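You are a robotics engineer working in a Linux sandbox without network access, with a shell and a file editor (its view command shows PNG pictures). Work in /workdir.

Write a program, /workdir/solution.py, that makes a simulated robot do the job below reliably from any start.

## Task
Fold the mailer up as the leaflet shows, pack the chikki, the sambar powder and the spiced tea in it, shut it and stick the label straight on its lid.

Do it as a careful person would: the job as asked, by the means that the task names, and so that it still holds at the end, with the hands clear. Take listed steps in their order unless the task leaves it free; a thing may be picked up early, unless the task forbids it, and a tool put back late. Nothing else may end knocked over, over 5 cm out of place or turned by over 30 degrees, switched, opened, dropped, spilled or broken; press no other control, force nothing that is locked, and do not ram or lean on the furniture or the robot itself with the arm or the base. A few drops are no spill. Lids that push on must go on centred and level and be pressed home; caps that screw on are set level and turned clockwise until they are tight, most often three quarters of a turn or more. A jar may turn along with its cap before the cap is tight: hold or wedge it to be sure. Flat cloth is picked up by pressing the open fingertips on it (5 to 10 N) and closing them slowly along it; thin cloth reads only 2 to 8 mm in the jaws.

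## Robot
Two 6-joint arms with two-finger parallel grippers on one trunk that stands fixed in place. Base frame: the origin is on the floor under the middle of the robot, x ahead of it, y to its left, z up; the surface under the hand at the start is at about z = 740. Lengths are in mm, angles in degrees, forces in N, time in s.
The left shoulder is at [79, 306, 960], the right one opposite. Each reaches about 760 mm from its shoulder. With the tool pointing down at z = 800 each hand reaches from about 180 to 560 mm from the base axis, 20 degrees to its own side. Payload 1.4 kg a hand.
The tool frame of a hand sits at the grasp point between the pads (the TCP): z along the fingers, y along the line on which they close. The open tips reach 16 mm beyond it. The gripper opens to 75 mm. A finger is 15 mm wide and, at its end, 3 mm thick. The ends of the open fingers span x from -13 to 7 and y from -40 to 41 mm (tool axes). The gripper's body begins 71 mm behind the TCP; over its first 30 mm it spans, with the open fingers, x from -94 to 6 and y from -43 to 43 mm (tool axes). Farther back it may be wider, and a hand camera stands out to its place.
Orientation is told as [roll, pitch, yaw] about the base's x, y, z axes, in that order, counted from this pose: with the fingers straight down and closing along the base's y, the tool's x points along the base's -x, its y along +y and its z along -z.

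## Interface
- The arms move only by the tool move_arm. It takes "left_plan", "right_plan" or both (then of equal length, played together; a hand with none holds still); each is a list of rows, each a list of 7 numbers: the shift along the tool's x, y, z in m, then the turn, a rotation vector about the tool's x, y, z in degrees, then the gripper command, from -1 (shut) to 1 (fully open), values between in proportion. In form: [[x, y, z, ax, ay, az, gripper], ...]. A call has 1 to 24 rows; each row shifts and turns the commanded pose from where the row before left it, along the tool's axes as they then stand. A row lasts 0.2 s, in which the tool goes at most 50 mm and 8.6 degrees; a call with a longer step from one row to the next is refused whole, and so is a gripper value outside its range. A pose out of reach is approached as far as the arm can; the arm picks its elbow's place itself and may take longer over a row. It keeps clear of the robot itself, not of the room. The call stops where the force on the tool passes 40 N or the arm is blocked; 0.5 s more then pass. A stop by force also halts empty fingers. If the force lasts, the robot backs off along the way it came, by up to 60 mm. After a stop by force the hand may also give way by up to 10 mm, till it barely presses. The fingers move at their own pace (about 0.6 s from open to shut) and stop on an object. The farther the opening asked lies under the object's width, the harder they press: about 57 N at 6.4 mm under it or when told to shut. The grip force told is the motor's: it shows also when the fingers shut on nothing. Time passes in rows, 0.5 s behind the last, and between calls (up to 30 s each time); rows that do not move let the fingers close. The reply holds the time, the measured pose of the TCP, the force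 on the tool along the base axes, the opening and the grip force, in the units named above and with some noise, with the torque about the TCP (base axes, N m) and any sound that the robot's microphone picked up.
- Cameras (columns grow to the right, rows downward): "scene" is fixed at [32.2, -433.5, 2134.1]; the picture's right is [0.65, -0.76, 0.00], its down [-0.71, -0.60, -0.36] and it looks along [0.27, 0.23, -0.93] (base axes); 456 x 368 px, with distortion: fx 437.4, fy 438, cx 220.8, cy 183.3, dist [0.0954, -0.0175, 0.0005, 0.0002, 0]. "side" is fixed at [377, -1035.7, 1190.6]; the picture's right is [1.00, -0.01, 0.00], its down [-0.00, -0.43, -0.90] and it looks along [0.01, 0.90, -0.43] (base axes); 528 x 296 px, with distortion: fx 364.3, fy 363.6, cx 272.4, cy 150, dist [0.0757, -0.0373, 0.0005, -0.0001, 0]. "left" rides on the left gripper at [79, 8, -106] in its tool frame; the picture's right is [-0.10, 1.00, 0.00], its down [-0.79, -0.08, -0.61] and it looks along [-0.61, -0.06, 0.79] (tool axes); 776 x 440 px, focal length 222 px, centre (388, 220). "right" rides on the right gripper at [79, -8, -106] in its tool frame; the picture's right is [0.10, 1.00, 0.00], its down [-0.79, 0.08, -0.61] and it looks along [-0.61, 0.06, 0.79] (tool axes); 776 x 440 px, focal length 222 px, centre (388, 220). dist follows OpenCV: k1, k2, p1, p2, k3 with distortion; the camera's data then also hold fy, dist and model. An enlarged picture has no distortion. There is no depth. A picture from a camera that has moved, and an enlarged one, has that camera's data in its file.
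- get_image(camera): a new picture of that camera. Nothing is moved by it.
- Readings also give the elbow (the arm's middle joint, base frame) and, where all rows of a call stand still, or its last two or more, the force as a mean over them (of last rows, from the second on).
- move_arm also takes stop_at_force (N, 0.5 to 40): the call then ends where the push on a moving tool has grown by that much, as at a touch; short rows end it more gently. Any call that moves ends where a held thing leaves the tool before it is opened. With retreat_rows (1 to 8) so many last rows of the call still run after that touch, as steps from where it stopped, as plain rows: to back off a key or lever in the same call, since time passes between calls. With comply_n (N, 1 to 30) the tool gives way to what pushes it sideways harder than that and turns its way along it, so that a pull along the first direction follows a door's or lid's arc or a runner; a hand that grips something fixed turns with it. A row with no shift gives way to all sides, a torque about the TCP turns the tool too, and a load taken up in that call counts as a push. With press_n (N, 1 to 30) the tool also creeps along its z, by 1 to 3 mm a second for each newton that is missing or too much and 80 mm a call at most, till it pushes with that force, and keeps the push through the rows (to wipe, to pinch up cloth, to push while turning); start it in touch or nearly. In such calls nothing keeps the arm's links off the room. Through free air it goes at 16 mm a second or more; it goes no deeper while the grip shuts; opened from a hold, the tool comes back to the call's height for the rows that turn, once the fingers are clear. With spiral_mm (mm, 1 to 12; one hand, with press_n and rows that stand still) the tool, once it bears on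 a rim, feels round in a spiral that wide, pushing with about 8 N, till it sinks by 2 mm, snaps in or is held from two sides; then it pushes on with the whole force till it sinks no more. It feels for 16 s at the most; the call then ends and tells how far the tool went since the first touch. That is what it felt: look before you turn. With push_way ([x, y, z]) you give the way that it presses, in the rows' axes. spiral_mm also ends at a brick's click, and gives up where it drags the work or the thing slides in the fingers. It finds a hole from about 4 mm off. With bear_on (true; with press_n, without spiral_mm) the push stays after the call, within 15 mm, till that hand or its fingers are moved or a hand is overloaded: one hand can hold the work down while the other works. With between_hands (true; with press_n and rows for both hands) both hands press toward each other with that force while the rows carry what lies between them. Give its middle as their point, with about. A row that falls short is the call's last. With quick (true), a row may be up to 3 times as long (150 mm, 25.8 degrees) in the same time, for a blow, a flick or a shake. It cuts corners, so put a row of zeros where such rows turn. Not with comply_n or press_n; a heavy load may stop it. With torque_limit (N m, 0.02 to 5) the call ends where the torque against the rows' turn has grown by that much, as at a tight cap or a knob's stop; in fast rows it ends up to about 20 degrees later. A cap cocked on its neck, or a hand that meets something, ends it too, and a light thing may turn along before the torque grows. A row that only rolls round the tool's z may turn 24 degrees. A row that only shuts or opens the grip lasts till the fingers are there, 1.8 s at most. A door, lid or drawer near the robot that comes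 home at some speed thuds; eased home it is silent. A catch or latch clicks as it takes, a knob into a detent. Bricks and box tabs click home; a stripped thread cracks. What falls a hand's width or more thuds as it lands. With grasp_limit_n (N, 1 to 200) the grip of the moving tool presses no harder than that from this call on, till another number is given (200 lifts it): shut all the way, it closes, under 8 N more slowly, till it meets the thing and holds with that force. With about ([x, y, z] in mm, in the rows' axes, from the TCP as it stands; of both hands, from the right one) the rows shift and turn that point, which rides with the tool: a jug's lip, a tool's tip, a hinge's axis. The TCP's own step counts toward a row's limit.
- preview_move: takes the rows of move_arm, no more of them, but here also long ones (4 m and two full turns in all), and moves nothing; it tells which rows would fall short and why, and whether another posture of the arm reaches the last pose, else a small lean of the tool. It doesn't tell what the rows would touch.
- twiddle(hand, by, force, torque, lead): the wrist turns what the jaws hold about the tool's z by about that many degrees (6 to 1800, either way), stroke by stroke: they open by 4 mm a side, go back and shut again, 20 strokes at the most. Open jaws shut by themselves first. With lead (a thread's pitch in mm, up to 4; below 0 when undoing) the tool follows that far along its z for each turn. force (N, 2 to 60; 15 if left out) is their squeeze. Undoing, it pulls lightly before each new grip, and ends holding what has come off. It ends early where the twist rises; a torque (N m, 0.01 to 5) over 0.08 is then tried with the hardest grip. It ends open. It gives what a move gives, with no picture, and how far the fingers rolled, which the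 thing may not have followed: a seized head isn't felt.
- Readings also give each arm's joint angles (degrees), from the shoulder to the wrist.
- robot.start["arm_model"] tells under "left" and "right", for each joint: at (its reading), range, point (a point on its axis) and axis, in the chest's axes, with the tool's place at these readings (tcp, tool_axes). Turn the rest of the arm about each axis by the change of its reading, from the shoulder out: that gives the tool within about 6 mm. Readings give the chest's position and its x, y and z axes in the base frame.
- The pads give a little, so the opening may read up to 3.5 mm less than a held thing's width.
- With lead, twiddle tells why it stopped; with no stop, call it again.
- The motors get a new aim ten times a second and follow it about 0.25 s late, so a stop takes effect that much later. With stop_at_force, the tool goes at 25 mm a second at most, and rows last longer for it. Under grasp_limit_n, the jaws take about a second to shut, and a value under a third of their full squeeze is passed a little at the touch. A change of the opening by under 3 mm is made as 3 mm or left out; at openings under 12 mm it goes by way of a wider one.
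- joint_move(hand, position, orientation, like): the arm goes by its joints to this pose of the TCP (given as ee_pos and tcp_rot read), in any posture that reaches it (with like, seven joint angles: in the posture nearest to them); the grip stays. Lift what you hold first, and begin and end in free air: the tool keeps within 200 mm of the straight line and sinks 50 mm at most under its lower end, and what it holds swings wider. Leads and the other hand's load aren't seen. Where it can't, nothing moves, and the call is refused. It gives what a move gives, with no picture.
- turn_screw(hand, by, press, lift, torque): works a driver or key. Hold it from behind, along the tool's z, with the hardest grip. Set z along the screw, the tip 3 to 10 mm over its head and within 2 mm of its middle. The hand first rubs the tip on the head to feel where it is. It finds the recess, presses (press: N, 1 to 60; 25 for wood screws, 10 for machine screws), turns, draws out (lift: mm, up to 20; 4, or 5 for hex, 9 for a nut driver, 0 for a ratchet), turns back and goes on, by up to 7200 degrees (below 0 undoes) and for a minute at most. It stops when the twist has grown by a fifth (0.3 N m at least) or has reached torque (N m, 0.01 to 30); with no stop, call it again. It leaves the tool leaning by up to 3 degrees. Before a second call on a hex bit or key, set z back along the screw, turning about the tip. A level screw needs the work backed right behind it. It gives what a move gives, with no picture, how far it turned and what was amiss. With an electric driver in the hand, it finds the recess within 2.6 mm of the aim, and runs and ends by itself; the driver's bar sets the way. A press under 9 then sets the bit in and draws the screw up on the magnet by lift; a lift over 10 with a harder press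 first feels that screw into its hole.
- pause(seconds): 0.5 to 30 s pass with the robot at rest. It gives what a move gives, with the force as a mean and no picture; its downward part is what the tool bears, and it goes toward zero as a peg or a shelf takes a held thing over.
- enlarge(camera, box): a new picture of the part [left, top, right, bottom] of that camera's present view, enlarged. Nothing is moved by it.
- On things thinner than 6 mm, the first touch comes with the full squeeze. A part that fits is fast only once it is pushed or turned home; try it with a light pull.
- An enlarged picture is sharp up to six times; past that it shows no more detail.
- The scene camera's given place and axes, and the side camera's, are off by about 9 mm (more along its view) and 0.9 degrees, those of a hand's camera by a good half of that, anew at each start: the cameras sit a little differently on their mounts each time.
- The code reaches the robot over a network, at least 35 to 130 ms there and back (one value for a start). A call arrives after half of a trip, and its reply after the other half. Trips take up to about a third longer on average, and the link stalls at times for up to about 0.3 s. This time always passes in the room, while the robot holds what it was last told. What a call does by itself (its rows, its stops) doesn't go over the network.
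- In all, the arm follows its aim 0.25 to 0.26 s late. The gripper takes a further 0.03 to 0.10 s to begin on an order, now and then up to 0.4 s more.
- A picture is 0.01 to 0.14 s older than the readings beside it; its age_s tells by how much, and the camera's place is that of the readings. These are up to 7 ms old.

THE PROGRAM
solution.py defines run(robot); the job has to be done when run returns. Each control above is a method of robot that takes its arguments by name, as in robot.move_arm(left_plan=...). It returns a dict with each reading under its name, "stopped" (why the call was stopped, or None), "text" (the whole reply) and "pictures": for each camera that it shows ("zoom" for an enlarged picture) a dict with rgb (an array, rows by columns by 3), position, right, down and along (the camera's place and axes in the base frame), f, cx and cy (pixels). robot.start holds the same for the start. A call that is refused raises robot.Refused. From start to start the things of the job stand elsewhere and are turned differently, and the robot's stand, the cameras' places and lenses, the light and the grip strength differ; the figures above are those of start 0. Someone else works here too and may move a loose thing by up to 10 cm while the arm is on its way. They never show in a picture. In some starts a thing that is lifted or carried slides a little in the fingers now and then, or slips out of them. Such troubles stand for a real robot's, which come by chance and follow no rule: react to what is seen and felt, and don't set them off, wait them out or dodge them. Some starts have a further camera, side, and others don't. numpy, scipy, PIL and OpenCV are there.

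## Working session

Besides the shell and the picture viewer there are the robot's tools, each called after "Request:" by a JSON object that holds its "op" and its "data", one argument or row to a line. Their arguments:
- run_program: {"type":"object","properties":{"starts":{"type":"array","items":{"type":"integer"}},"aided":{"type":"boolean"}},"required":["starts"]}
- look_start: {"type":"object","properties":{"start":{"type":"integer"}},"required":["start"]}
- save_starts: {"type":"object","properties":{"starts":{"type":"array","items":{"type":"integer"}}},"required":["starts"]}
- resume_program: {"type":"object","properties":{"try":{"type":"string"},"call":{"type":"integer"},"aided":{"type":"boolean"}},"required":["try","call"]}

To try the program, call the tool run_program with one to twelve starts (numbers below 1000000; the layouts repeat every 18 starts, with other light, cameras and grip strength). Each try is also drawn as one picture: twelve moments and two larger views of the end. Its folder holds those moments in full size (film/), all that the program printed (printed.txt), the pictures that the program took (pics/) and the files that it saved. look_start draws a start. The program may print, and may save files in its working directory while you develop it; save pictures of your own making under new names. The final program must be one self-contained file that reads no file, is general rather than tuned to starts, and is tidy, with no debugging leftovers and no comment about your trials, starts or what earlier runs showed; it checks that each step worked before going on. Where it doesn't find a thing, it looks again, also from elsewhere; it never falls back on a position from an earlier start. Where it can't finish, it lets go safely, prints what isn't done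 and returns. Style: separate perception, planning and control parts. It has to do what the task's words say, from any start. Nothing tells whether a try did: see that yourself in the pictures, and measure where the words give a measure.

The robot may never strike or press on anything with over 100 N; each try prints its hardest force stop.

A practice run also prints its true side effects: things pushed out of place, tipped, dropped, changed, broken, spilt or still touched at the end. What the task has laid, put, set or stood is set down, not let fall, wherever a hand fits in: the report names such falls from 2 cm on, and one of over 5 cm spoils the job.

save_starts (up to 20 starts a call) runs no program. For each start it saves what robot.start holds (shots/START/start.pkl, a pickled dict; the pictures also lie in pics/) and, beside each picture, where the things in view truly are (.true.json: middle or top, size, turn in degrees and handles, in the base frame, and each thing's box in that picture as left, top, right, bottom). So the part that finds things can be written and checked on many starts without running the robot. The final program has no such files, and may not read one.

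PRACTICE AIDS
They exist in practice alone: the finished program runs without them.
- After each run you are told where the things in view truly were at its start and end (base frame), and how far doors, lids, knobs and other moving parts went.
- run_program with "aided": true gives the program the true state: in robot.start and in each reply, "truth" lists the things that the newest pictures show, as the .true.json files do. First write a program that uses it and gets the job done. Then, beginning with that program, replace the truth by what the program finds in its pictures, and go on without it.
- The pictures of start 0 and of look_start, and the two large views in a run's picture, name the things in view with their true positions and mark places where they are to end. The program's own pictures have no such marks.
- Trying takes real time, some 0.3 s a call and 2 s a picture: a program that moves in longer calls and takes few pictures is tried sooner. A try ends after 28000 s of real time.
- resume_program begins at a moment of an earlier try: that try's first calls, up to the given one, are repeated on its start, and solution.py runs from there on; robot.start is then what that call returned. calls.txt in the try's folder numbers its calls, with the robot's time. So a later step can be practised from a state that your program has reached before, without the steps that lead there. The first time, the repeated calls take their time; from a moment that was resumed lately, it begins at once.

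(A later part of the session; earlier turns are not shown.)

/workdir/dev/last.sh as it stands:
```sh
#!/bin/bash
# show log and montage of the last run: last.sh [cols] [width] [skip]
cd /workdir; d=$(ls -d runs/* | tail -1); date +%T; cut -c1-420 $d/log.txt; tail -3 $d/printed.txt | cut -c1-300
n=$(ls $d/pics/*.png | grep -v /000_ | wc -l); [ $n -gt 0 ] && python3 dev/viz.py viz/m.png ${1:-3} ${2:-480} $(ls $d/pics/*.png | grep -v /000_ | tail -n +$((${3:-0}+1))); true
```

Request:
{"op": "run_program", "data": {
  "starts": [10],
  "aided": true
}}

```text
start 10: the program crashed; ended at 72 s after 28 calls; force stops 1, the hardest at 40 N; side effects: parcel left side is still touched; picture: runs/021_start10/film.png
truly, at the start (base frame, mm): mailer middle [391.0, -20.0, 741.0], turned -73.0 degrees; chikki middle [373.0, -516.0, 749.0], turned -139.0 degrees; mailer inside top [395.0, -19.0, 743.0], turned -73.0 degrees; sambar powder middle [370.0, 331.0, 751.0], turned 179.0 degrees; spiced tea middle [294.0, -304.0, 751.0], turned -154.0 degrees; label middle [545.0, -311.0, 815.0], turned -74.0 degrees; mailer right front ear middle [341.0, -162.0, 741.0], turned to -0.0 degrees (shut 90.0, open 0.0); mailer right wall top middle [439.0, -178.0, 741.0], turned to 0.0 degrees (shut 90.0, open 0.0); mailer right inner wall middle [449.0, -210.0, 741.0], turned to 0.0 degrees (shut 90.0, open 0.0); mailer right outer wall middle [429.0, -144.0, 741.0], turned to -0.0 degrees (shut 90.0, open 0.0); mailer left inner wall middle [333.0, 170.0, 741.0], turned to 0.0 degrees (shut 90.0, open 0.0); mailer front wall middle [304.0, -46.0, 741.0], turned to 0.0 degrees (shut 90.0, open 0.0); mailer left wall top middle [343.0, 138.0, 741.0], turned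 to 0.0 degrees (shut 90.0, open 0.0); mailer right back ear middle [511.0, -110.0, 741.0], turned to 0.0 degrees (shut 90.0, open 0.0); label feeder middle [581.0, -300.0, 777.0], turned -74.0 degrees; mailer left outer wall middle [353.0, 104.0, 741.0], turned to -0.0 degrees (shut 90.0, open 0.0)
truly, at the end (base frame, mm): mailer middle [390.0, -19.0, 741.0], turned -74.0 degrees; chikki middle [373.0, -516.0, 749.0], turned -139.0 degrees; mailer inside top [394.0, -18.0, 743.0], turned -74.0 degrees; sambar powder middle [370.0, 331.0, 751.0], turned 179.0 degrees; spiced tea middle [294.0, -304.0, 751.0], turned -154.0 degrees; label middle [545.0, -311.0, 815.0], turned -74.0 degrees; mailer left outer wall middle [354.0, 106.0, 741.0], turned to -0.0 degrees (shut 90.0, open 0.0); mailer left wall top middle [344.0, 139.0, 741.0], turned to 0.2 degrees (shut 90.0, open 0.0); mailer left inner wall middle [334.0, 172.0, 742.0], turned to -0.0 degrees (shut 90.0, open 0.0); mailer left back ear middle [442.0, 122.0, 742.0], turned to 0.1 degrees (shut 90.0, open 0.0); mailer left front ear middle [271.0, 72.0, 742.0], turned to 0.1 degrees (shut 90.0, open 0.0); mailer front wall middle [304.0, -44.0, 742.0], turned to 0.2 degrees (shut 90.0, open 0.0); mailer right front ear middle [339.0, -160.0, 742.0], turned to 0.1 degrees (shut 90.0, open 0.0); mailer back wall middle [477.0, 7.0, 742.0], turned to 0.0 degrees (shut 90.0, open 0.0); mailer right outer wall middle [427.0, -144.0, 742.0], turned to 0.0 degrees (shut 90.0, open 0.0); mailer left lid wing middle [532.0, 138.0, 742.0], turned to -0.0 degrees (shut 90.0, open 0.0)
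truly, parts that move: mailer right front ear turns from 90 (shut) to 0 (open) degrees: -0 at the start, -0 to 0.1 on the way, 0.1 at the end; mailer right wall top turns from 90 (shut) to 0 (open) degrees: 0 at the start, 0 to 0 on the way, -0 at the end; mailer right inner wall turns from 90 (shut) to 0 (open) degrees: 0 at the start, 0 to 0 on the way, -0 at the end; mailer right outer wall turns from 90 (shut) to 0 (open) degrees: -0 at the start, -0 to 0.1 on the way, 0 at the end; mailer left inner wall turns from 90 (shut) to 0 (open) degrees: 0 at the start, 0 to 0 on the way, -0 at the end; mailer front wall turns from 90 (shut) to 0 (open) degrees: 0 at the start, 0 to 0.2 on the way, 0.2 at the end; mailer left wall top turns from 90 (shut) to 0 (open) degrees: 0 at the start, 0 to 0.2 on the way, 0.2 at the end; mailer right back ear turns from 90 (shut) to 0 (open) degrees: 0 at the start, 0 to 0 on the way, 0 at the end
Traceback (most recent call last):
  File "solution.py", line 492, in run
    go(R,G(th,40).moved((0,-15,50)))
    ~~^^^^^^^^^^^^^^^^^^^^^^^^^^^^^^
  File "solution.py", line 433, in go
    why=m.go(h,[a.into(M) for a in aims],**k); show(m,h,M,str(tag)+('' if lo>8 else ' MARGIN %d'%lo))
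  File "solution.py", line 392, in go
    return self.play({hand: spaced(hand.aim, aims, step, turn)}, **options)
           ~~~~~~~~~^^^^^^^^^^^^^^^^^^^^^^^^^^^^^^^^^^^^^^^^^^^^^^^^^^^^^^^
  File "solution.py", line 384, in play
    reply = self.take(self.robot.move_arm(**plans, **options))
                      ~~~~~~~~~~~~~~~~~~~^^^^^^^^^^^^^^^^^^^^
Refused: row 9 steps farther than a row can; nothing moved
```

```bash
cd /workdir && dev/last.sh 2 600
```

```text
08:39:35
margins [14, 17, 9]
press r aim [ 50.  -76.8   2.3] is [ 50.8 -80.5   2.7] F [ 0.5  1.6 12.8] gap 64.0   M[391.0, -20.0, 741.0] yaw-73.0 tilt0
shut r aim [ 50.  -72.6   2.6] is [ 51.1 -76.7   2.8] F [ 1.3 -1.5 14.9] gap 54.2   M[390.0, -20.0, 742.0] yaw-73.0 tilt0
12.5
rock r aim [ 49.5 -91.1  29.3] is [ 49.5 -91.1  29.3] F [ 0.   0.1 -0.1] gap 52.1 stopped in row 8 (right hand): the force on the tool passed its limit at 40 N (the readings are from after the stop); the commanded pose is now the measured one  M[390.0, -20.0, 742.0] yaw-73.0 tilt0
0.0
off r aim [ 50.  -63.4  64.3] is [ 52.2 -61.6  61.8] F [-0.2  3.8 -0.2] gap 72.8   M[390.0, -20.0, 742.0] yaw-73.0 tilt0
margins [30, 62, 32]
press l aim [-118.    78.6    2.4] is [-116.9   77.7    2.2] F [-2.2 -3.2 13.1] gap 58.4   M[390.0, -20.0, 741.0] yaw-73.0 tilt0
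shut l aim [-118.    74.7    2.6] is [-115.7   75.3    2.5] F [ 0.4  1.1 11.2] gap 51.1   M[391.0, -20.0, 742.0] yaw-73.0 tilt0
9.2
rock l aim [-118.    61.2    9.3] is [-120.7   49.9  -16.3] F [0.7 2.1 4.2] gap 0.0   M[391.0, -19.0, 742.0] yaw-74.0 tilt0
0.0
off l aim [-118.    63.7   68.1] is [-117.8   63.2   67.9] F [ 3.3  0.2 -2.3] gap 66.8   M[390.0, -19.0, 742.0] yaw-74.0 tilt0
M[390.0, -19.0, 742.0] yaw-74.0 tilt0
M[390.0, -19.0, 742.0] yaw-74.0 tilt0
 l aim [-125.    0.   13.] is [-124.7    0.8   11. ] F [-1.8 -1.6  1.6] gap 74.5   M[390.0, -19.0, 742.0] yaw-74.0 tilt0
 l aim [-125.    0.    3.] is [-127.5   -0.3    2.9] F [ 1.2  1.1 11.6] gap 74.5   M[390.0, -19.0, 741.0] yaw-74.0 tilt0
(130, 5) r aim [ 35.  -17.7  53.1] is [37.9 -1.1 52.3] F [ 0.3 -1.9 -0.1] gap 0.0   M[390.0, -19.0, 741.0] yaw-74.0 tilt0
M[390.0, -19.0, 741.0] yaw-74.0 tilt0
   rest 0.2 M[390.0, -19.0, 741.0] yaw-74.0 tilt0
-67.3428470263332 [[ 0.9  0.  -0.4]
 [ 0.4 -0.   0.9]
 [-0.  -1.  -0. ]]
Refused: row 9 steps farther than a row can; nothing moved
```

```bash
cd /workdir && ls && cat parts/10_geometry.py parts/15_mailer.py
```

```text
build.sh
dev
log.txt
parts
pics
runs
shots
solution.py
start0
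viz
import itertools

import cv2
import numpy as np

# ============================================================================
# Geometry: poses are 4 x 4 matrices, lengths mm, angles degrees
# ============================================================================

EX, EY, EZ = np.eye(3)
FINGERS_DOWN = np.diag([-1.0, 1.0, -1.0])


def vec(*values):
    return np.array(values, float)


def unit(v):
    return v / np.linalg.norm(v)


def cross(a, b):
    return vec(a[1] * b[2] - a[2] * b[1], a[2] * b[0] - a[0] * b[2], a[0] * b[1] - a[1] * b[0])


def sind(angle):
    return np.sin(np.radians(angle))


def cosd(angle):
    return np.cos(np.radians(angle))


def wrap(angle, period=360.0):
    return (angle + period / 2) % period - period / 2


def rot(turn):
    """Rotation matrix of a rotation vector."""
    return cv2.Rodrigues(np.radians(np.asarray(turn, float)))[0]


def turn_of(rotation):
    """Rotation vector of a rotation matrix."""
    skew = vec(rotation[2, 1] - rotation[1, 2], rotation[0, 2] - rotation[2, 0], rotation[1, 0] - rotation[0, 1]) / 2
    sine, cosine = np.linalg.norm(skew), (np.trace(rotation) - 1) / 2
    if cosine < -0.99:
        return np.degrees(cv2.Rodrigues(np.ascontiguousarray(rotation))[0].ravel())
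    return np.degrees(skew * (np.arctan2(sine, cosine) / sine if sine > 1e-9 else 1.0))


def pose(position=(0, 0, 0), rotation=None):
    result = np.eye(4)
    result[:3, 3] = position
    if rotation is not None:
        result[:3, :3] = rotation
    return result


def nudge(six):
    """Pose of a shift and a rotation vector."""
    return pose(six[:3], rot(six[3:6]))


def inverse(frame):
    return pose(-frame[:3, 3] @ frame[:3, :3], frame[:3, :3].T)


def apply(frame, points):
    return np.asarray(points, float) @ frame[:3, :3].T + frame[:3, 3]


def turned(point, turn):
    """Pose that turns about an axis through a point."""
    rotation = rot(turn)
    return pose(point - rotation @ point, rotation)


def difference(a, b):
    """Shift and turn from pose a to pose b, along a's axes."""
    step = inverse(a) @ b
    return np.r_[step[:3, 3], turn_of(step[:3, :3])]


def blend(a, b, part):
    return a @ nudge(difference(a, b) * part)


def shifted(frame, shift):
    return pose(shift) @ frame


def heading(direction):
    return np.degrees(np.arctan2(direction[1], direction[0]))


# ============================================================================
# The mailer: x along its length, y toward the lid, z up from the table
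# ============================================================================

CARD = 3.0
SIDES = (1, -1)


class Panel:
    """A panel of the flat blank: its parent, a point of its crease, the way out from there, and its outline."""

    def __init__(self, parent, crease, out, outline):
        self.parent, self.crease, self.out = parent, vec(*crease, CARD / 2), vec(*out, 0)
        self.axis, self.outline = cross(self.out, EZ), np.array(outline, float)

    def bend(self, angle):
        return turned(self.crease, self.axis * angle)


def mirrored(half, axis):
    """An outline from one half of it."""
    flip = vec(-1, 1) if axis == 0 else vec(1, -1)
    return list(half) + [point * flip for point in np.array(half, float)[::-1]]


def make_panels():
    notch = [(11 * cosd(a), -121.3 + 11 * sind(a)) for a in (0, 36, 72)]
    corner = [(60.3 + 22 * cosd(a), 271.8 + 22 * sind(a)) for a in (0, 30, 60, 90)]
    ear = np.array([(94.8, 62), (146, 62), (150, 66), (150, 103.5), (125, 117.7), (94.8, 120)])
    wing = np.array([(87, 124), (103.5, 129.7), (114, 137), (125, 149.5), (135, 163), (140.8, 173.5), (140.8, 211.5),
                     (87, 230.5)])
    panels = {
        "base": Panel(None, (0, 0), (1, 0), mirrored([(98.2, -59), (98.2, 59)], 0)),
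        "front": Panel("base", (0, -59), (0, -1), mirrored([(94.8, -59), (94.8, -121.3)] + notch, 0)),
        "back": Panel("base", (0, 59), (0, 1), mirrored([(94.8, 59), (94.8, 121.7)], 0)),
        "lid": Panel("back", (0, 121.7), (0, 1), mirrored([(87, 121.7), (87, 236.6)], 0)),
        "flap": Panel("lid", (0, 236.6), (0, 1), mirrored([(82.3, 236.6)] + corner, 0)),
    }
    for s in SIDES:
        def strip(parent, half):
            return Panel(parent, (s * half[0][0], 0), (s, 0), mirrored([(s * x, y) for x, y in half], 1))

        panels["front ear", s] = Panel("front", (s * 94.8, -91), (s, 0), ear * (s, -1))
        panels["back ear", s] = Panel("back", (s * 94.8, 91), (s, 0), ear * (s, 1))
        panels["wing", s] = Panel("lid", (s * 87, 177), (s, 0), wing * (s, 1))
        panels["outer", s] = strip("base", [(98.2, 60.3), (161.2, 60.3)])
        panels["top", s] = strip(("outer", s), [(161.2, 56.4), (168.1, 56.4)])
        panels["inner", s] = strip(("top", s), [(168.1, 56.2), (229.5, 52.5), (229.5, 42), (232, 42), (232, 20),
                                                (229.5, 20)])
    return panels


PANELS = make_panels()


def placed(name, angles):
    """The pose that takes a panel from the flat blank to where these crease angles put it."""
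    panel = PANELS[name]
    if panel.parent is None:
        return np.eye(4)
    return placed(panel.parent, angles) @ panel.bend(angles.get(name, 0.0))
```

```bash
cd /workdir && cat parts/20_kinematics.py parts/30_camera.py parts/50_control.py dev/exp_common.py dev/e1.py
```

```text
# ============================================================================
# The arms' kinematics
# ============================================================================

class Linkage:
    """Closed-form kinematics of one arm, with its measures from the robot's arm model.

    The six angles are: swing, shoulder, elbow, wrist pitch, wrist yaw, roll.
    """

    LIMITS = np.array([[-140, 140], [-88, 118], [2, 175], [-88, 88], [-88, 88], [-118, 118]], float)

    def __init__(self, model, chest):
        used = [i for i, (low, high) in enumerate(model["range"]) if high > low]
        point, axis = np.array(model["point"])[used] + chest, np.array(model["axis"])[used]
        tcp, (tool_x, _, tool_z) = np.array(model["tcp"]) + chest, np.array(model["tool_axes"])
        self.foot = vec(point[0, 0], point[0, 1], point[1, 2])
        self.offset = np.linalg.norm(point[1, :2] - point[0, :2])
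        self.upper = np.linalg.norm(point[2] - point[1])
        self.fore = np.linalg.norm(point[3] - point[2])
        bend = np.arccos(unit(point[2] - point[1]) @ unit(point[3] - point[2]))
        self.crank = model["at"][used[2]] - np.degrees(bend)
        wrist = point[4] - axis[4] * ((point[4] - point[3]) @ axis[4])
        self.wrist = np.linalg.norm(wrist - point[3])
        self.tool = vec((tcp - wrist) @ tool_x, 0, (tcp - wrist) @ tool_z)

    def chain(self, q):
        """The TCP's pose, and a point and the axis of each joint."""
        out, side = vec(cosd(q[0]), sind(q[0]), 0), vec(-sind(q[0]), cosd(q[0]), 0)
        fore, pitch = q[1] + q[2] - self.crank, q[1] + q[2] + q[3] - 90
        ahead, above = out * cosd(pitch) - EZ * sind(pitch), out * sind(pitch) + EZ * cosd(pitch)
        shoulder = self.foot + self.offset * out
        elbow = shoulder + self.upper * (out * sind(q[1]) + EZ * cosd(q[1]))
        knuckle = elbow + self.fore * (out * sind(fore) + EZ * cosd(fore))
        wrist = knuckle + self.wrist * ahead
        z, across = ahead * cosd(q[4]) + side * sind(q[4]), side * cosd(q[4]) - ahead * sind(q[4])
        axes = np.stack([across * sind(q[5]) - above * cosd(q[5]), across * cosd(q[5]) + above * sind(q[5]), z], 1)
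        points = np.array([self.foot, shoulder, elbow, knuckle, wrist, wrist])
        return pose(wrist + axes @ self.tool, axes), points, np.array([EZ, side, side, side, above, z])

    def forward(self, q):
        return self.chain(q)[0]

    def solve(self, tcp):
        """Joint angles for a pose, and their least distance from a limit (below 0: out of reach)."""
        x, y, z = tcp[:3, :3].T
        reach = tcp[:3, 3] - tcp[:3, :3] @ self.tool - self.foot
        swing = heading(reach)
        out, side = vec(cosd(swing), sind(swing), 0), vec(-sind(swing), cosd(swing), 0)
        pitch = heading((z @ out, -z[2]))
        above = out * sind(pitch) + EZ * cosd(pitch)
        u = np.hypot(reach[0], reach[1]) - self.offset - self.wrist * cosd(pitch)
        v = reach[2] + self.wrist * sind(pitch)
        cosine = (u * u + v * v - self.upper ** 2 - self.fore ** 2) / (2 * self.upper * self.fore)
        bend = np.degrees(np.arccos(np.clip(cosine, -1, 1)))
        shoulder = heading((v, u)) - heading((self.upper + self.fore * cosd(bend), self.fore * sind(bend)))
        elbow = bend + self.crank
        q = vec(swing, shoulder, elbow, pitch + 90 - shoulder - elbow,
                np.degrees(np.arcsin(np.clip(z @ side, -1, 1))), heading((-x @ above, y @ above)))
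        stretch = (self.upper + self.fore - np.hypot(u, v) - 4) / 2
        return q, min(np.minimum(q - self.LIMITS[:, 0], self.LIMITS[:, 1] - q).min(), stretch)


class Errors:
    """How an arm and its camera truly differ from their readings."""

    # joint zeros, the foot's pose, sag per metre of lever, the camera's pose on the hand
    SPREAD = np.r_[1, 1, 1, 2.5, 2.5, 3, [4] * 3, [0.7] * 3, [1.5] * 4, [6] * 3, [0.6] * 3]

    def __init__(self, linkage, mount):
        self.linkage, self.mount, self.values = linkage, mount, np.zeros(len(self.SPREAD))

    def joint_error(self, q):
        tcp, points, axes = self.linkage.chain(q)
        lever = apply(tcp, (-40, 0, -110)) - points
        torque = (lever[:, 0] * axes[:, 1] - lever[:, 1] * axes[:, 0]) / 1000
        return self.values[:6] + np.r_[0, self.values[12:16], 0] * torque

    def foot_error(self):
        return pose(self.values[6:9]) @ turned(self.linkage.foot, self.values[9:12])

    def true_tcp(self, q):
        return self.foot_error() @ self.linkage.forward(q + self.joint_error(q))

    def true_mount(self):
        return pose(self.mount[:3, 3] + self.values[16:19], rot(self.values[19:22]) @ self.mount[:3, :3])

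    def reading_for(self, tcp):
        """The joint readings at which the TCP truly has this pose, and their distance from a limit."""
        q, margin = self.linkage.solve(inverse(self.foot_error()) @ tcp)
        q = q - self.joint_error(q)
        limits = self.linkage.LIMITS
        return q, min(margin + 3, np.minimum(q - limits[:, 0], limits[:, 1] - q).min())


def read_pose(position, angles):
    """Pose of a position and [roll, pitch, yaw] as the robot tells them."""
    return pose(position, rot(EZ * angles[2]) @ rot(EY * angles[1]) @ rot(EX * angles[0]) @ FINGERS_DOWN)


def told_angles(tcp):
    r = tcp[:3, :3] @ FINGERS_DOWN
    return [heading((r[2, 2], r[2, 1])), heading((np.hypot(r[0, 0], r[1, 0]), -r[2, 0])), heading(r[:, 0])]


def camera_pose(picture):
    axes = np.stack([picture["right"], picture["down"], picture["along"]], 1)
    u, _, vt = np.linalg.svd(axes)
    return pose(picture["position"], u @ vt)


# ============================================================================
# Control
# ============================================================================

class Aim:
    """Where a point of the hand is to be, how the tool is turned, how far it is open and how it pushes there."""

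    def __init__(self, place, rotation, gap=0.0, on=(0, 0, 16), push=(0, 0, 0)):
        self.on, self.gap, self.push = np.array(on, float), float(gap), np.array(push, float)
        self.place, self.rotation = np.array(place, float), rotation

    @property
    def tcp(self):
        return pose(self.place - self.rotation @ self.on, self.rotation)

    def but(self, **changes):
        return Aim(**{**vars(self), **changes})

    def moved(self, shift):
        return self.but(place=self.place + shift)

    def into(self, frame):
        """This aim, given in a frame, in the frame's parent."""
        turn = frame[:3, :3]
        return self.but(place=apply(frame, self.place), rotation=turn @ self.rotation, push=turn @ self.push)

    def toward(self, goal, part):
        start = apply(self.tcp, goal.on)
        return Aim(start + (goal.place - start) * part,
                   self.rotation @ rot(turn_of(self.rotation.T @ goal.rotation) * part),
                   self.gap + (goal.gap - self.gap) * part, goal.on, self.push + (goal.push - self.push) * part)


def spaced(start, aims, step, turn):
    """The way through some aims, cut into rows of at most this step and turn."""
    rows = []
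    for goal in aims:
        change = difference(start.tcp, goal.tcp)
        count = max(np.linalg.norm(change[:3]) / step, np.linalg.norm(change[3:]) / turn,
                    np.linalg.norm(goal.push - start.push) / 2.5, abs(goal.gap - start.gap) / max(step, 8), 0.1)
        count = int(np.ceil(count))
        rows += [start.toward(goal, (i + 1) / count) for i in range(count)]
        start = goal
    return rows


class Hand:
    """One arm: what it reads, what it was told, and where its fingers truly are."""

    FRICTION = vec(0.15, 0.4, 0.35, 0.2, 0.22, 0.15)  # how far each joint trails its command
    STIFFNESS = vec(80, 80, 80, 11, 11, 11) * 1000 * np.pi / 180  # N mm a degree

    def __init__(self, name, start):
        self.name, self.sign = name, 1 if name == "left" else -1
        self.linkage = Linkage(start["arm_model"][name], np.array(start["chest position"]))
        self.read(start)
        self.errors = Errors(self.linkage, inverse(self.reading) @ camera_pose(start["pictures"][name]))
        self.restart(self.gap)

    def read(self, reply):
        self.reading = read_pose(reply[self.name + "_ee_pos"], reply[self.name + "_tcp_rot"])
        self.q = self.linkage.solve(self.reading)[0]
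        self.force = np.array(reply[self.name + "_wrist_force"])
        self.gap = reply[self.name + "_finger_gap"]

    def restart(self, gap):
        """Takes the measured pose as the commanded one."""
        tcp = self.tcp
        self.aim = Aim(tcp[:3, 3], tcp[:3, :3], gap, (0, 0, 0))
        self.command, self.aim_q, self.lead = self.reading, self.q, np.zeros(6)

    @property
    def tcp(self):
        return self.errors.true_tcp(self.q)

    def margin(self, aim):
        return self.errors.reading_for(aim.tcp)[1]

    def row(self, aim):
        """The row that reaches an aim: each joint leads by its friction and by its share of the push."""
        q, _ = self.errors.reading_for(aim.tcp)
        self.lead = np.clip(self.lead + 3 * (q - self.aim_q), -self.FRICTION, self.FRICTION)
        _, points, axes = self.linkage.chain(q)
        strain = np.cross(axes, aim.place - points) @ aim.push / self.STIFFNESS
        limits = self.linkage.LIMITS
        command = self.linkage.forward(np.clip(q + self.lead + strain, limits[:, 0] + 0.7, limits[:, 1] - 0.7))
        step = difference(self.command, command)
        self.command, self.aim, self.aim_q = command, aim, q
        return [*(step[:3] / 1000).tolist(), *step[3:].tolist(), float(np.clip(aim.gap / 37.5 - 1, -1, 1))]


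class Motion:
    """Moves the hands along ways given as aims in the base frame."""

    def __init__(self, robot):
        self.robot = robot
        self.left, self.right = Hand("left", robot.start), Hand("right", robot.start)
        self.hands = (self.left, self.right)

    def take(self, reply):
        for hand in self.hands:
            hand.read(reply)
        self.reply = reply
        return reply

    def play(self, ways, **options):
        """Plays rows for one hand or both; tells why it stopped, if it did."""
        length = max(len(way) for way in ways.values())
        for first in range(0, length, 24):
            plans = {}
            for hand, way in ways.items():
                rows = (way + [way[-1]] * length)[first:min(length, first + 24)]
                plans[hand.name + "_plan"] = [hand.row(aim) for aim in rows]
            reply = self.take(self.robot.move_arm(**plans, **options))
            if reply["stopped"] or "now the measured one" in reply["text"]:
                for hand in ways:
                    hand.restart(hand.aim.gap)
                return reply["stopped"] or "a pose was out of reach"
        return None

    def go(self, hand, aims, step=35, turn=6, **options):
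        return self.play({hand: spaced(hand.aim, aims, step, turn)}, **options)

    def swing(self, hand, aim):
        """Goes to an aim in free air by the joints, so that the wrist never meets its stops."""
        start, goal = hand.aim_q, hand.errors.reading_for(aim.tcp)[0]
        parts = np.linspace(0, 1, 2 + int(np.abs(goal - start).max() / 10))[1:-1]
        frames = [hand.errors.true_tcp(start + (goal - start) * part) for part in parts]
        between = [Aim(frame[:3, 3], frame[:3, :3], aim.gap, (0, 0, 0)) for frame in frames]
        return self.go(hand, between + [aim], 45, 8)

    def resync(self, hand):
        """Makes the commanded pose known exactly; the hand must be in free air."""
        self.take(self.robot.joint_move(hand=hand.name, position=hand.command[:3, 3].tolist(),
                                        orientation=[float(a) for a in told_angles(hand.command)]))


np.set_printoptions(precision=1,suppress=True,linewidth=200)
CAL= {'left': [0.51, 0.72, -0.3, -2.32, -3.45, 4.43, -8.36, 3.98, 3.54, 0.36, -0.9, 0.25, 0.5, 1.64, 2.31, 1.49, 3.57, -3.14, -6.59, -0.68, -0.44, 0.12], 'right': [0.24, 0.01, -0.23, -0.56, -1.32, 1.16, -2.23, -0.15, 1.7, -0.17, -0.32, 0.12, 0.24, 1.57, 2.58, 0.43, 11.13, 4.84, -1.42, -0.14, -0.04, 0.51]}
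LOGF=open('log.txt','w')
def P(*a): print(*a,file=LOGF,flush=True)
def tool(z,y):
    z=unit(np.array(z,float)); y=np.array(y,float); y=unit(y-z*(y@z)); return np.stack([cross(y,z),y,z],1)
def at(point,R,on=(0,0,16)): return pose(np.array(point,float)-R@np.array(on,float),R)
SHORT={'mailer':'','left':'L','right':'R','front':'f','back':'b','wall':'','ear':'ear','outer':'out','inner':'in','top':'top','lid':'lid','wing':'w','tuck':'tuck','flap':''}
def tr(r):
    o=[]
    for t in r.get('truth',[]):
        if t['name']=='mailer': o.append('M%s yaw%s tilt%s'%(t['centre'],t['yaw'],t['tilt']))
        elif 'now' in t and abs(t['now'])>1.5: o.append('%s=%d'%(''.join(SHORT[w] for w in t['name'].split()),t['now']))
    return ' '.join(o)
def show(m,h,M,tag=''):
    Mi=inverse(M); a=h.aim; P(tag,h.name[0],'aim',apply(Mi,a.place),'is',apply(Mi@h.tcp,a.on),'F',h.force@M[:3,:3],'gap',h.gap,m.reply['stopped'] or '',[l[:400] for l in m.reply['text'].split('\n') if any(w in l for w in ('sound','hear','short','clear','reach'))] or '',tr(m.reply))
def lean_tool(s,lean,pitch=0):
    '''jaws along Y_m, camera toward side s, leaning toward the camera; pitch>0: fingers point toward +Y'''
    return rot(EX*pitch)@rot(EY*s*lean)@tool((0,0,-1),(0,-s,0))
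def setup(robot):
    m=Motion(robot)
    for h in m.hands: h.errors.values=np.array(CAL[h.name]); h.restart(h.gap)
    M=pose((391,-20,740),rot(EZ*-73.14))
    def go(h,*aims,tag='',**k):
        lo=min(h.margin(a.into(M)) for a in aims)
        why=m.go(h,[a.into(M) for a in aims],**k); show(m,h,M,str(tag)+('' if lo>8 else ' MARGIN %d'%lo))
        if why and not k: P(m.reply['text']); raise SystemExit
    return m,m.left,m.right,M,go
def mailer_of(r):
    T={t['name']:t for t in r['truth']}; t=T['mailer']; return pose((*t['centre'][:2],740),rot(EZ*t['yaw']))
NAMES={'mailer front wall':'front','mailer back wall':'back','mailer lid':'lid','mailer tuck flap':'flap'}
for s_,w_ in ((1,'right'),(-1,'left')):
    NAMES.update({f'mailer {w_} front ear':('front ear',s_),f'mailer {w_} back ear':('back ear',s_),f'mailer {w_} outer wall':('outer',s_),f'mailer {w_} wall top':('top',s_),f'mailer {w_} inner wall':('inner',s_),f'mailer {w_} lid wing':('wing',s_),f'mailer {w_} wing':('wing',s_)})
ANG={}
def upd(r,M=None):
    for t in r.get('truth',[]):
        if t['name'] in NAMES and 'now' in t: ANG[NAMES[t['name']]]=t['now']
        if t['name']=='mailer' and M is not None: M[:]=pose((*t['centre'][:2],740),rot(EZ*t['yaw']))
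def pinch_lift(m,h,M,name,angles,along,width,top,lean=0,flip=1,lim=12,press=12,inset=5,log=True,wait=0):
    """flip: +1 if the tool's y points toward the crease"""
    p=PANELS[name]; gap=width-inset+7
    parent=placed(p.parent,angles)
    y=-p.out*flip
    Rt=rot(p.axis*-3)@rot(p.out*lean)@tool((0,0,-1),y)
    A=p.crease+p.axis*along+p.out*inset+EZ*1.5
    def at_(th,g,force,dz=0,onA=1):
        a=Aim(A+p.out*(gap-g*0)*0,Rt,g,(0,flip*(width-inset)/2 if g==0 else flip*gap/2,16)).into(parent@p.bend(th))
        on=a.on*vec(1,onA,1); a=a.but(on=on,place=apply(a.tcp,on))
        return a.but(push=(0,0,-force)).moved((0,0,dz)).into(M)
    if log: P('margins',[round(h.margin(at_(t,gap,0))) for t in (0,top/2,top)])
    m.swing(h,at_(0,gap,0,70)); m.go(h,[at_(0,gap,0,10)])
    m.go(h,[at_(0,gap,0,-1),at_(0,gap,press,0,0.6)],step=4); show(m,h,M,'press')
    m.play({h:[at_(0,0,press,0,0.7)]*7},grasp_limit_n=lim); show(m,h,M,'shut'); P(m.reply[h.name+'_grip_force'])
    m.go(h,[at_(t,0,press) for t in np.linspace(0,top,int(top/4)+1)]); show(m,h,M,'rock'); P(m.reply[h.name+'_grip_force'])
    if wait: m.robot.pause(seconds=wait)
    m.play({h:spaced(h.aim,[at_(top,0,0),at_(top,0,0,4),at_(top,gap+8,0,12),at_(top-12,gap+8,0,30),at_(top-20,gap+8,0,60)],20,5)},grasp_limit_n=200); show(m,h,M,'off')
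def run(robot):
    m,L,R,M,go=setup(robot)
    m.resync(R); m.resync(L)
    pinch_lift(m,R,M,'front',{},-50,62.3,36,wait=3)
    Rr=lean_tool(1,30,10)
    m.swing(R,Aim((120,-130,120),Rr,0).into(M)); upd(m.reply,M)
    pinch_lift(m,L,M,'back',{},-118,59.3,64,wait=5,flip=-1,inset=8)
    hold=Aim((-125,0,3),lean_tool(-1,40),75,(7,0,16))
    m.swing(L,hold.moved((-60,0,120)).into(M))
    r=robot.get_image(camera='left'); P(tr(r)); upd(r,M)
    r=robot.get_image(camera='right'); P(tr(r)); upd(r,M)
    go(L,hold.moved((0,0,10)))
    go(L,hold.moved((0,0,-1)),hold.but(push=(0,0,-14)),step=4)
    def F(th,over,force):
        edge=apply(placed('front',{'front':th}),(35,-121.3,0))
        if th<=90: p=edge-EZ*over
        else: p=apply(placed('front',{'front':th}),(35,-121.3+over,0))
        return Aim(p,Rr,0,(7,-3,16),(0,force*max(sind(th),0.6),force*min(cosd(th),0)))
    def push(top,wait):
        th=ANG['front']; over=min(62*sind(th)-4,16)
        go(R,F(th,over,0).moved((0,-18,40)),F(th,over,0).moved((0,-18,0)),F(th,over,0),F(th,over,2),*[F(a,over,3) for a in np.linspace(th,top,int((top-th)/7)+2)],step=12,tag=(top,wait))
        if wait: P(tr(robot.pause(seconds=wait)))
        a=F(top,over,0)
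        m.go(R,[x.into(M) for x in (a.moved((0,-10,8)),a.but(place=(35,-100,55)),a.but(place=(35,-110,90)))],step=25)
        upd(m.reply,M); P('   rest',ANG['front'],tr(m.reply))
    push(130,5)
    def G(th,gap): return Aim((45,-59-38,1.5),rot(EZ*25)@tool((0,1,0),(0,0,-1)),gap).into(placed('front',{'front':th}))
    th=ANG['front']; P(R.margin(G(th,40).into(M)),G(th,40).rotation)
    go(R,G(th,40).moved((0,-15,50)))
    for d,w in ((-8,4),(-16,4),(-24,4),(-32,4),(20,4),(55,4)):
        th=ANG['front']
        go(R,G(th,40),G(th,0),G(th,0),*[G(a,0) for a in np.linspace(th,th+d,5)],tag=d)
        robot.pause(seconds=w)
        go(R,G(th+d/2,0),G(th+d/2,60),G(th+d/2,60),tag='  rest'); upd(m.reply,M)
    go(R,R.aim.into(inverse(M)).moved((0,0,50)))
    push(150,5); push(170,5)
```

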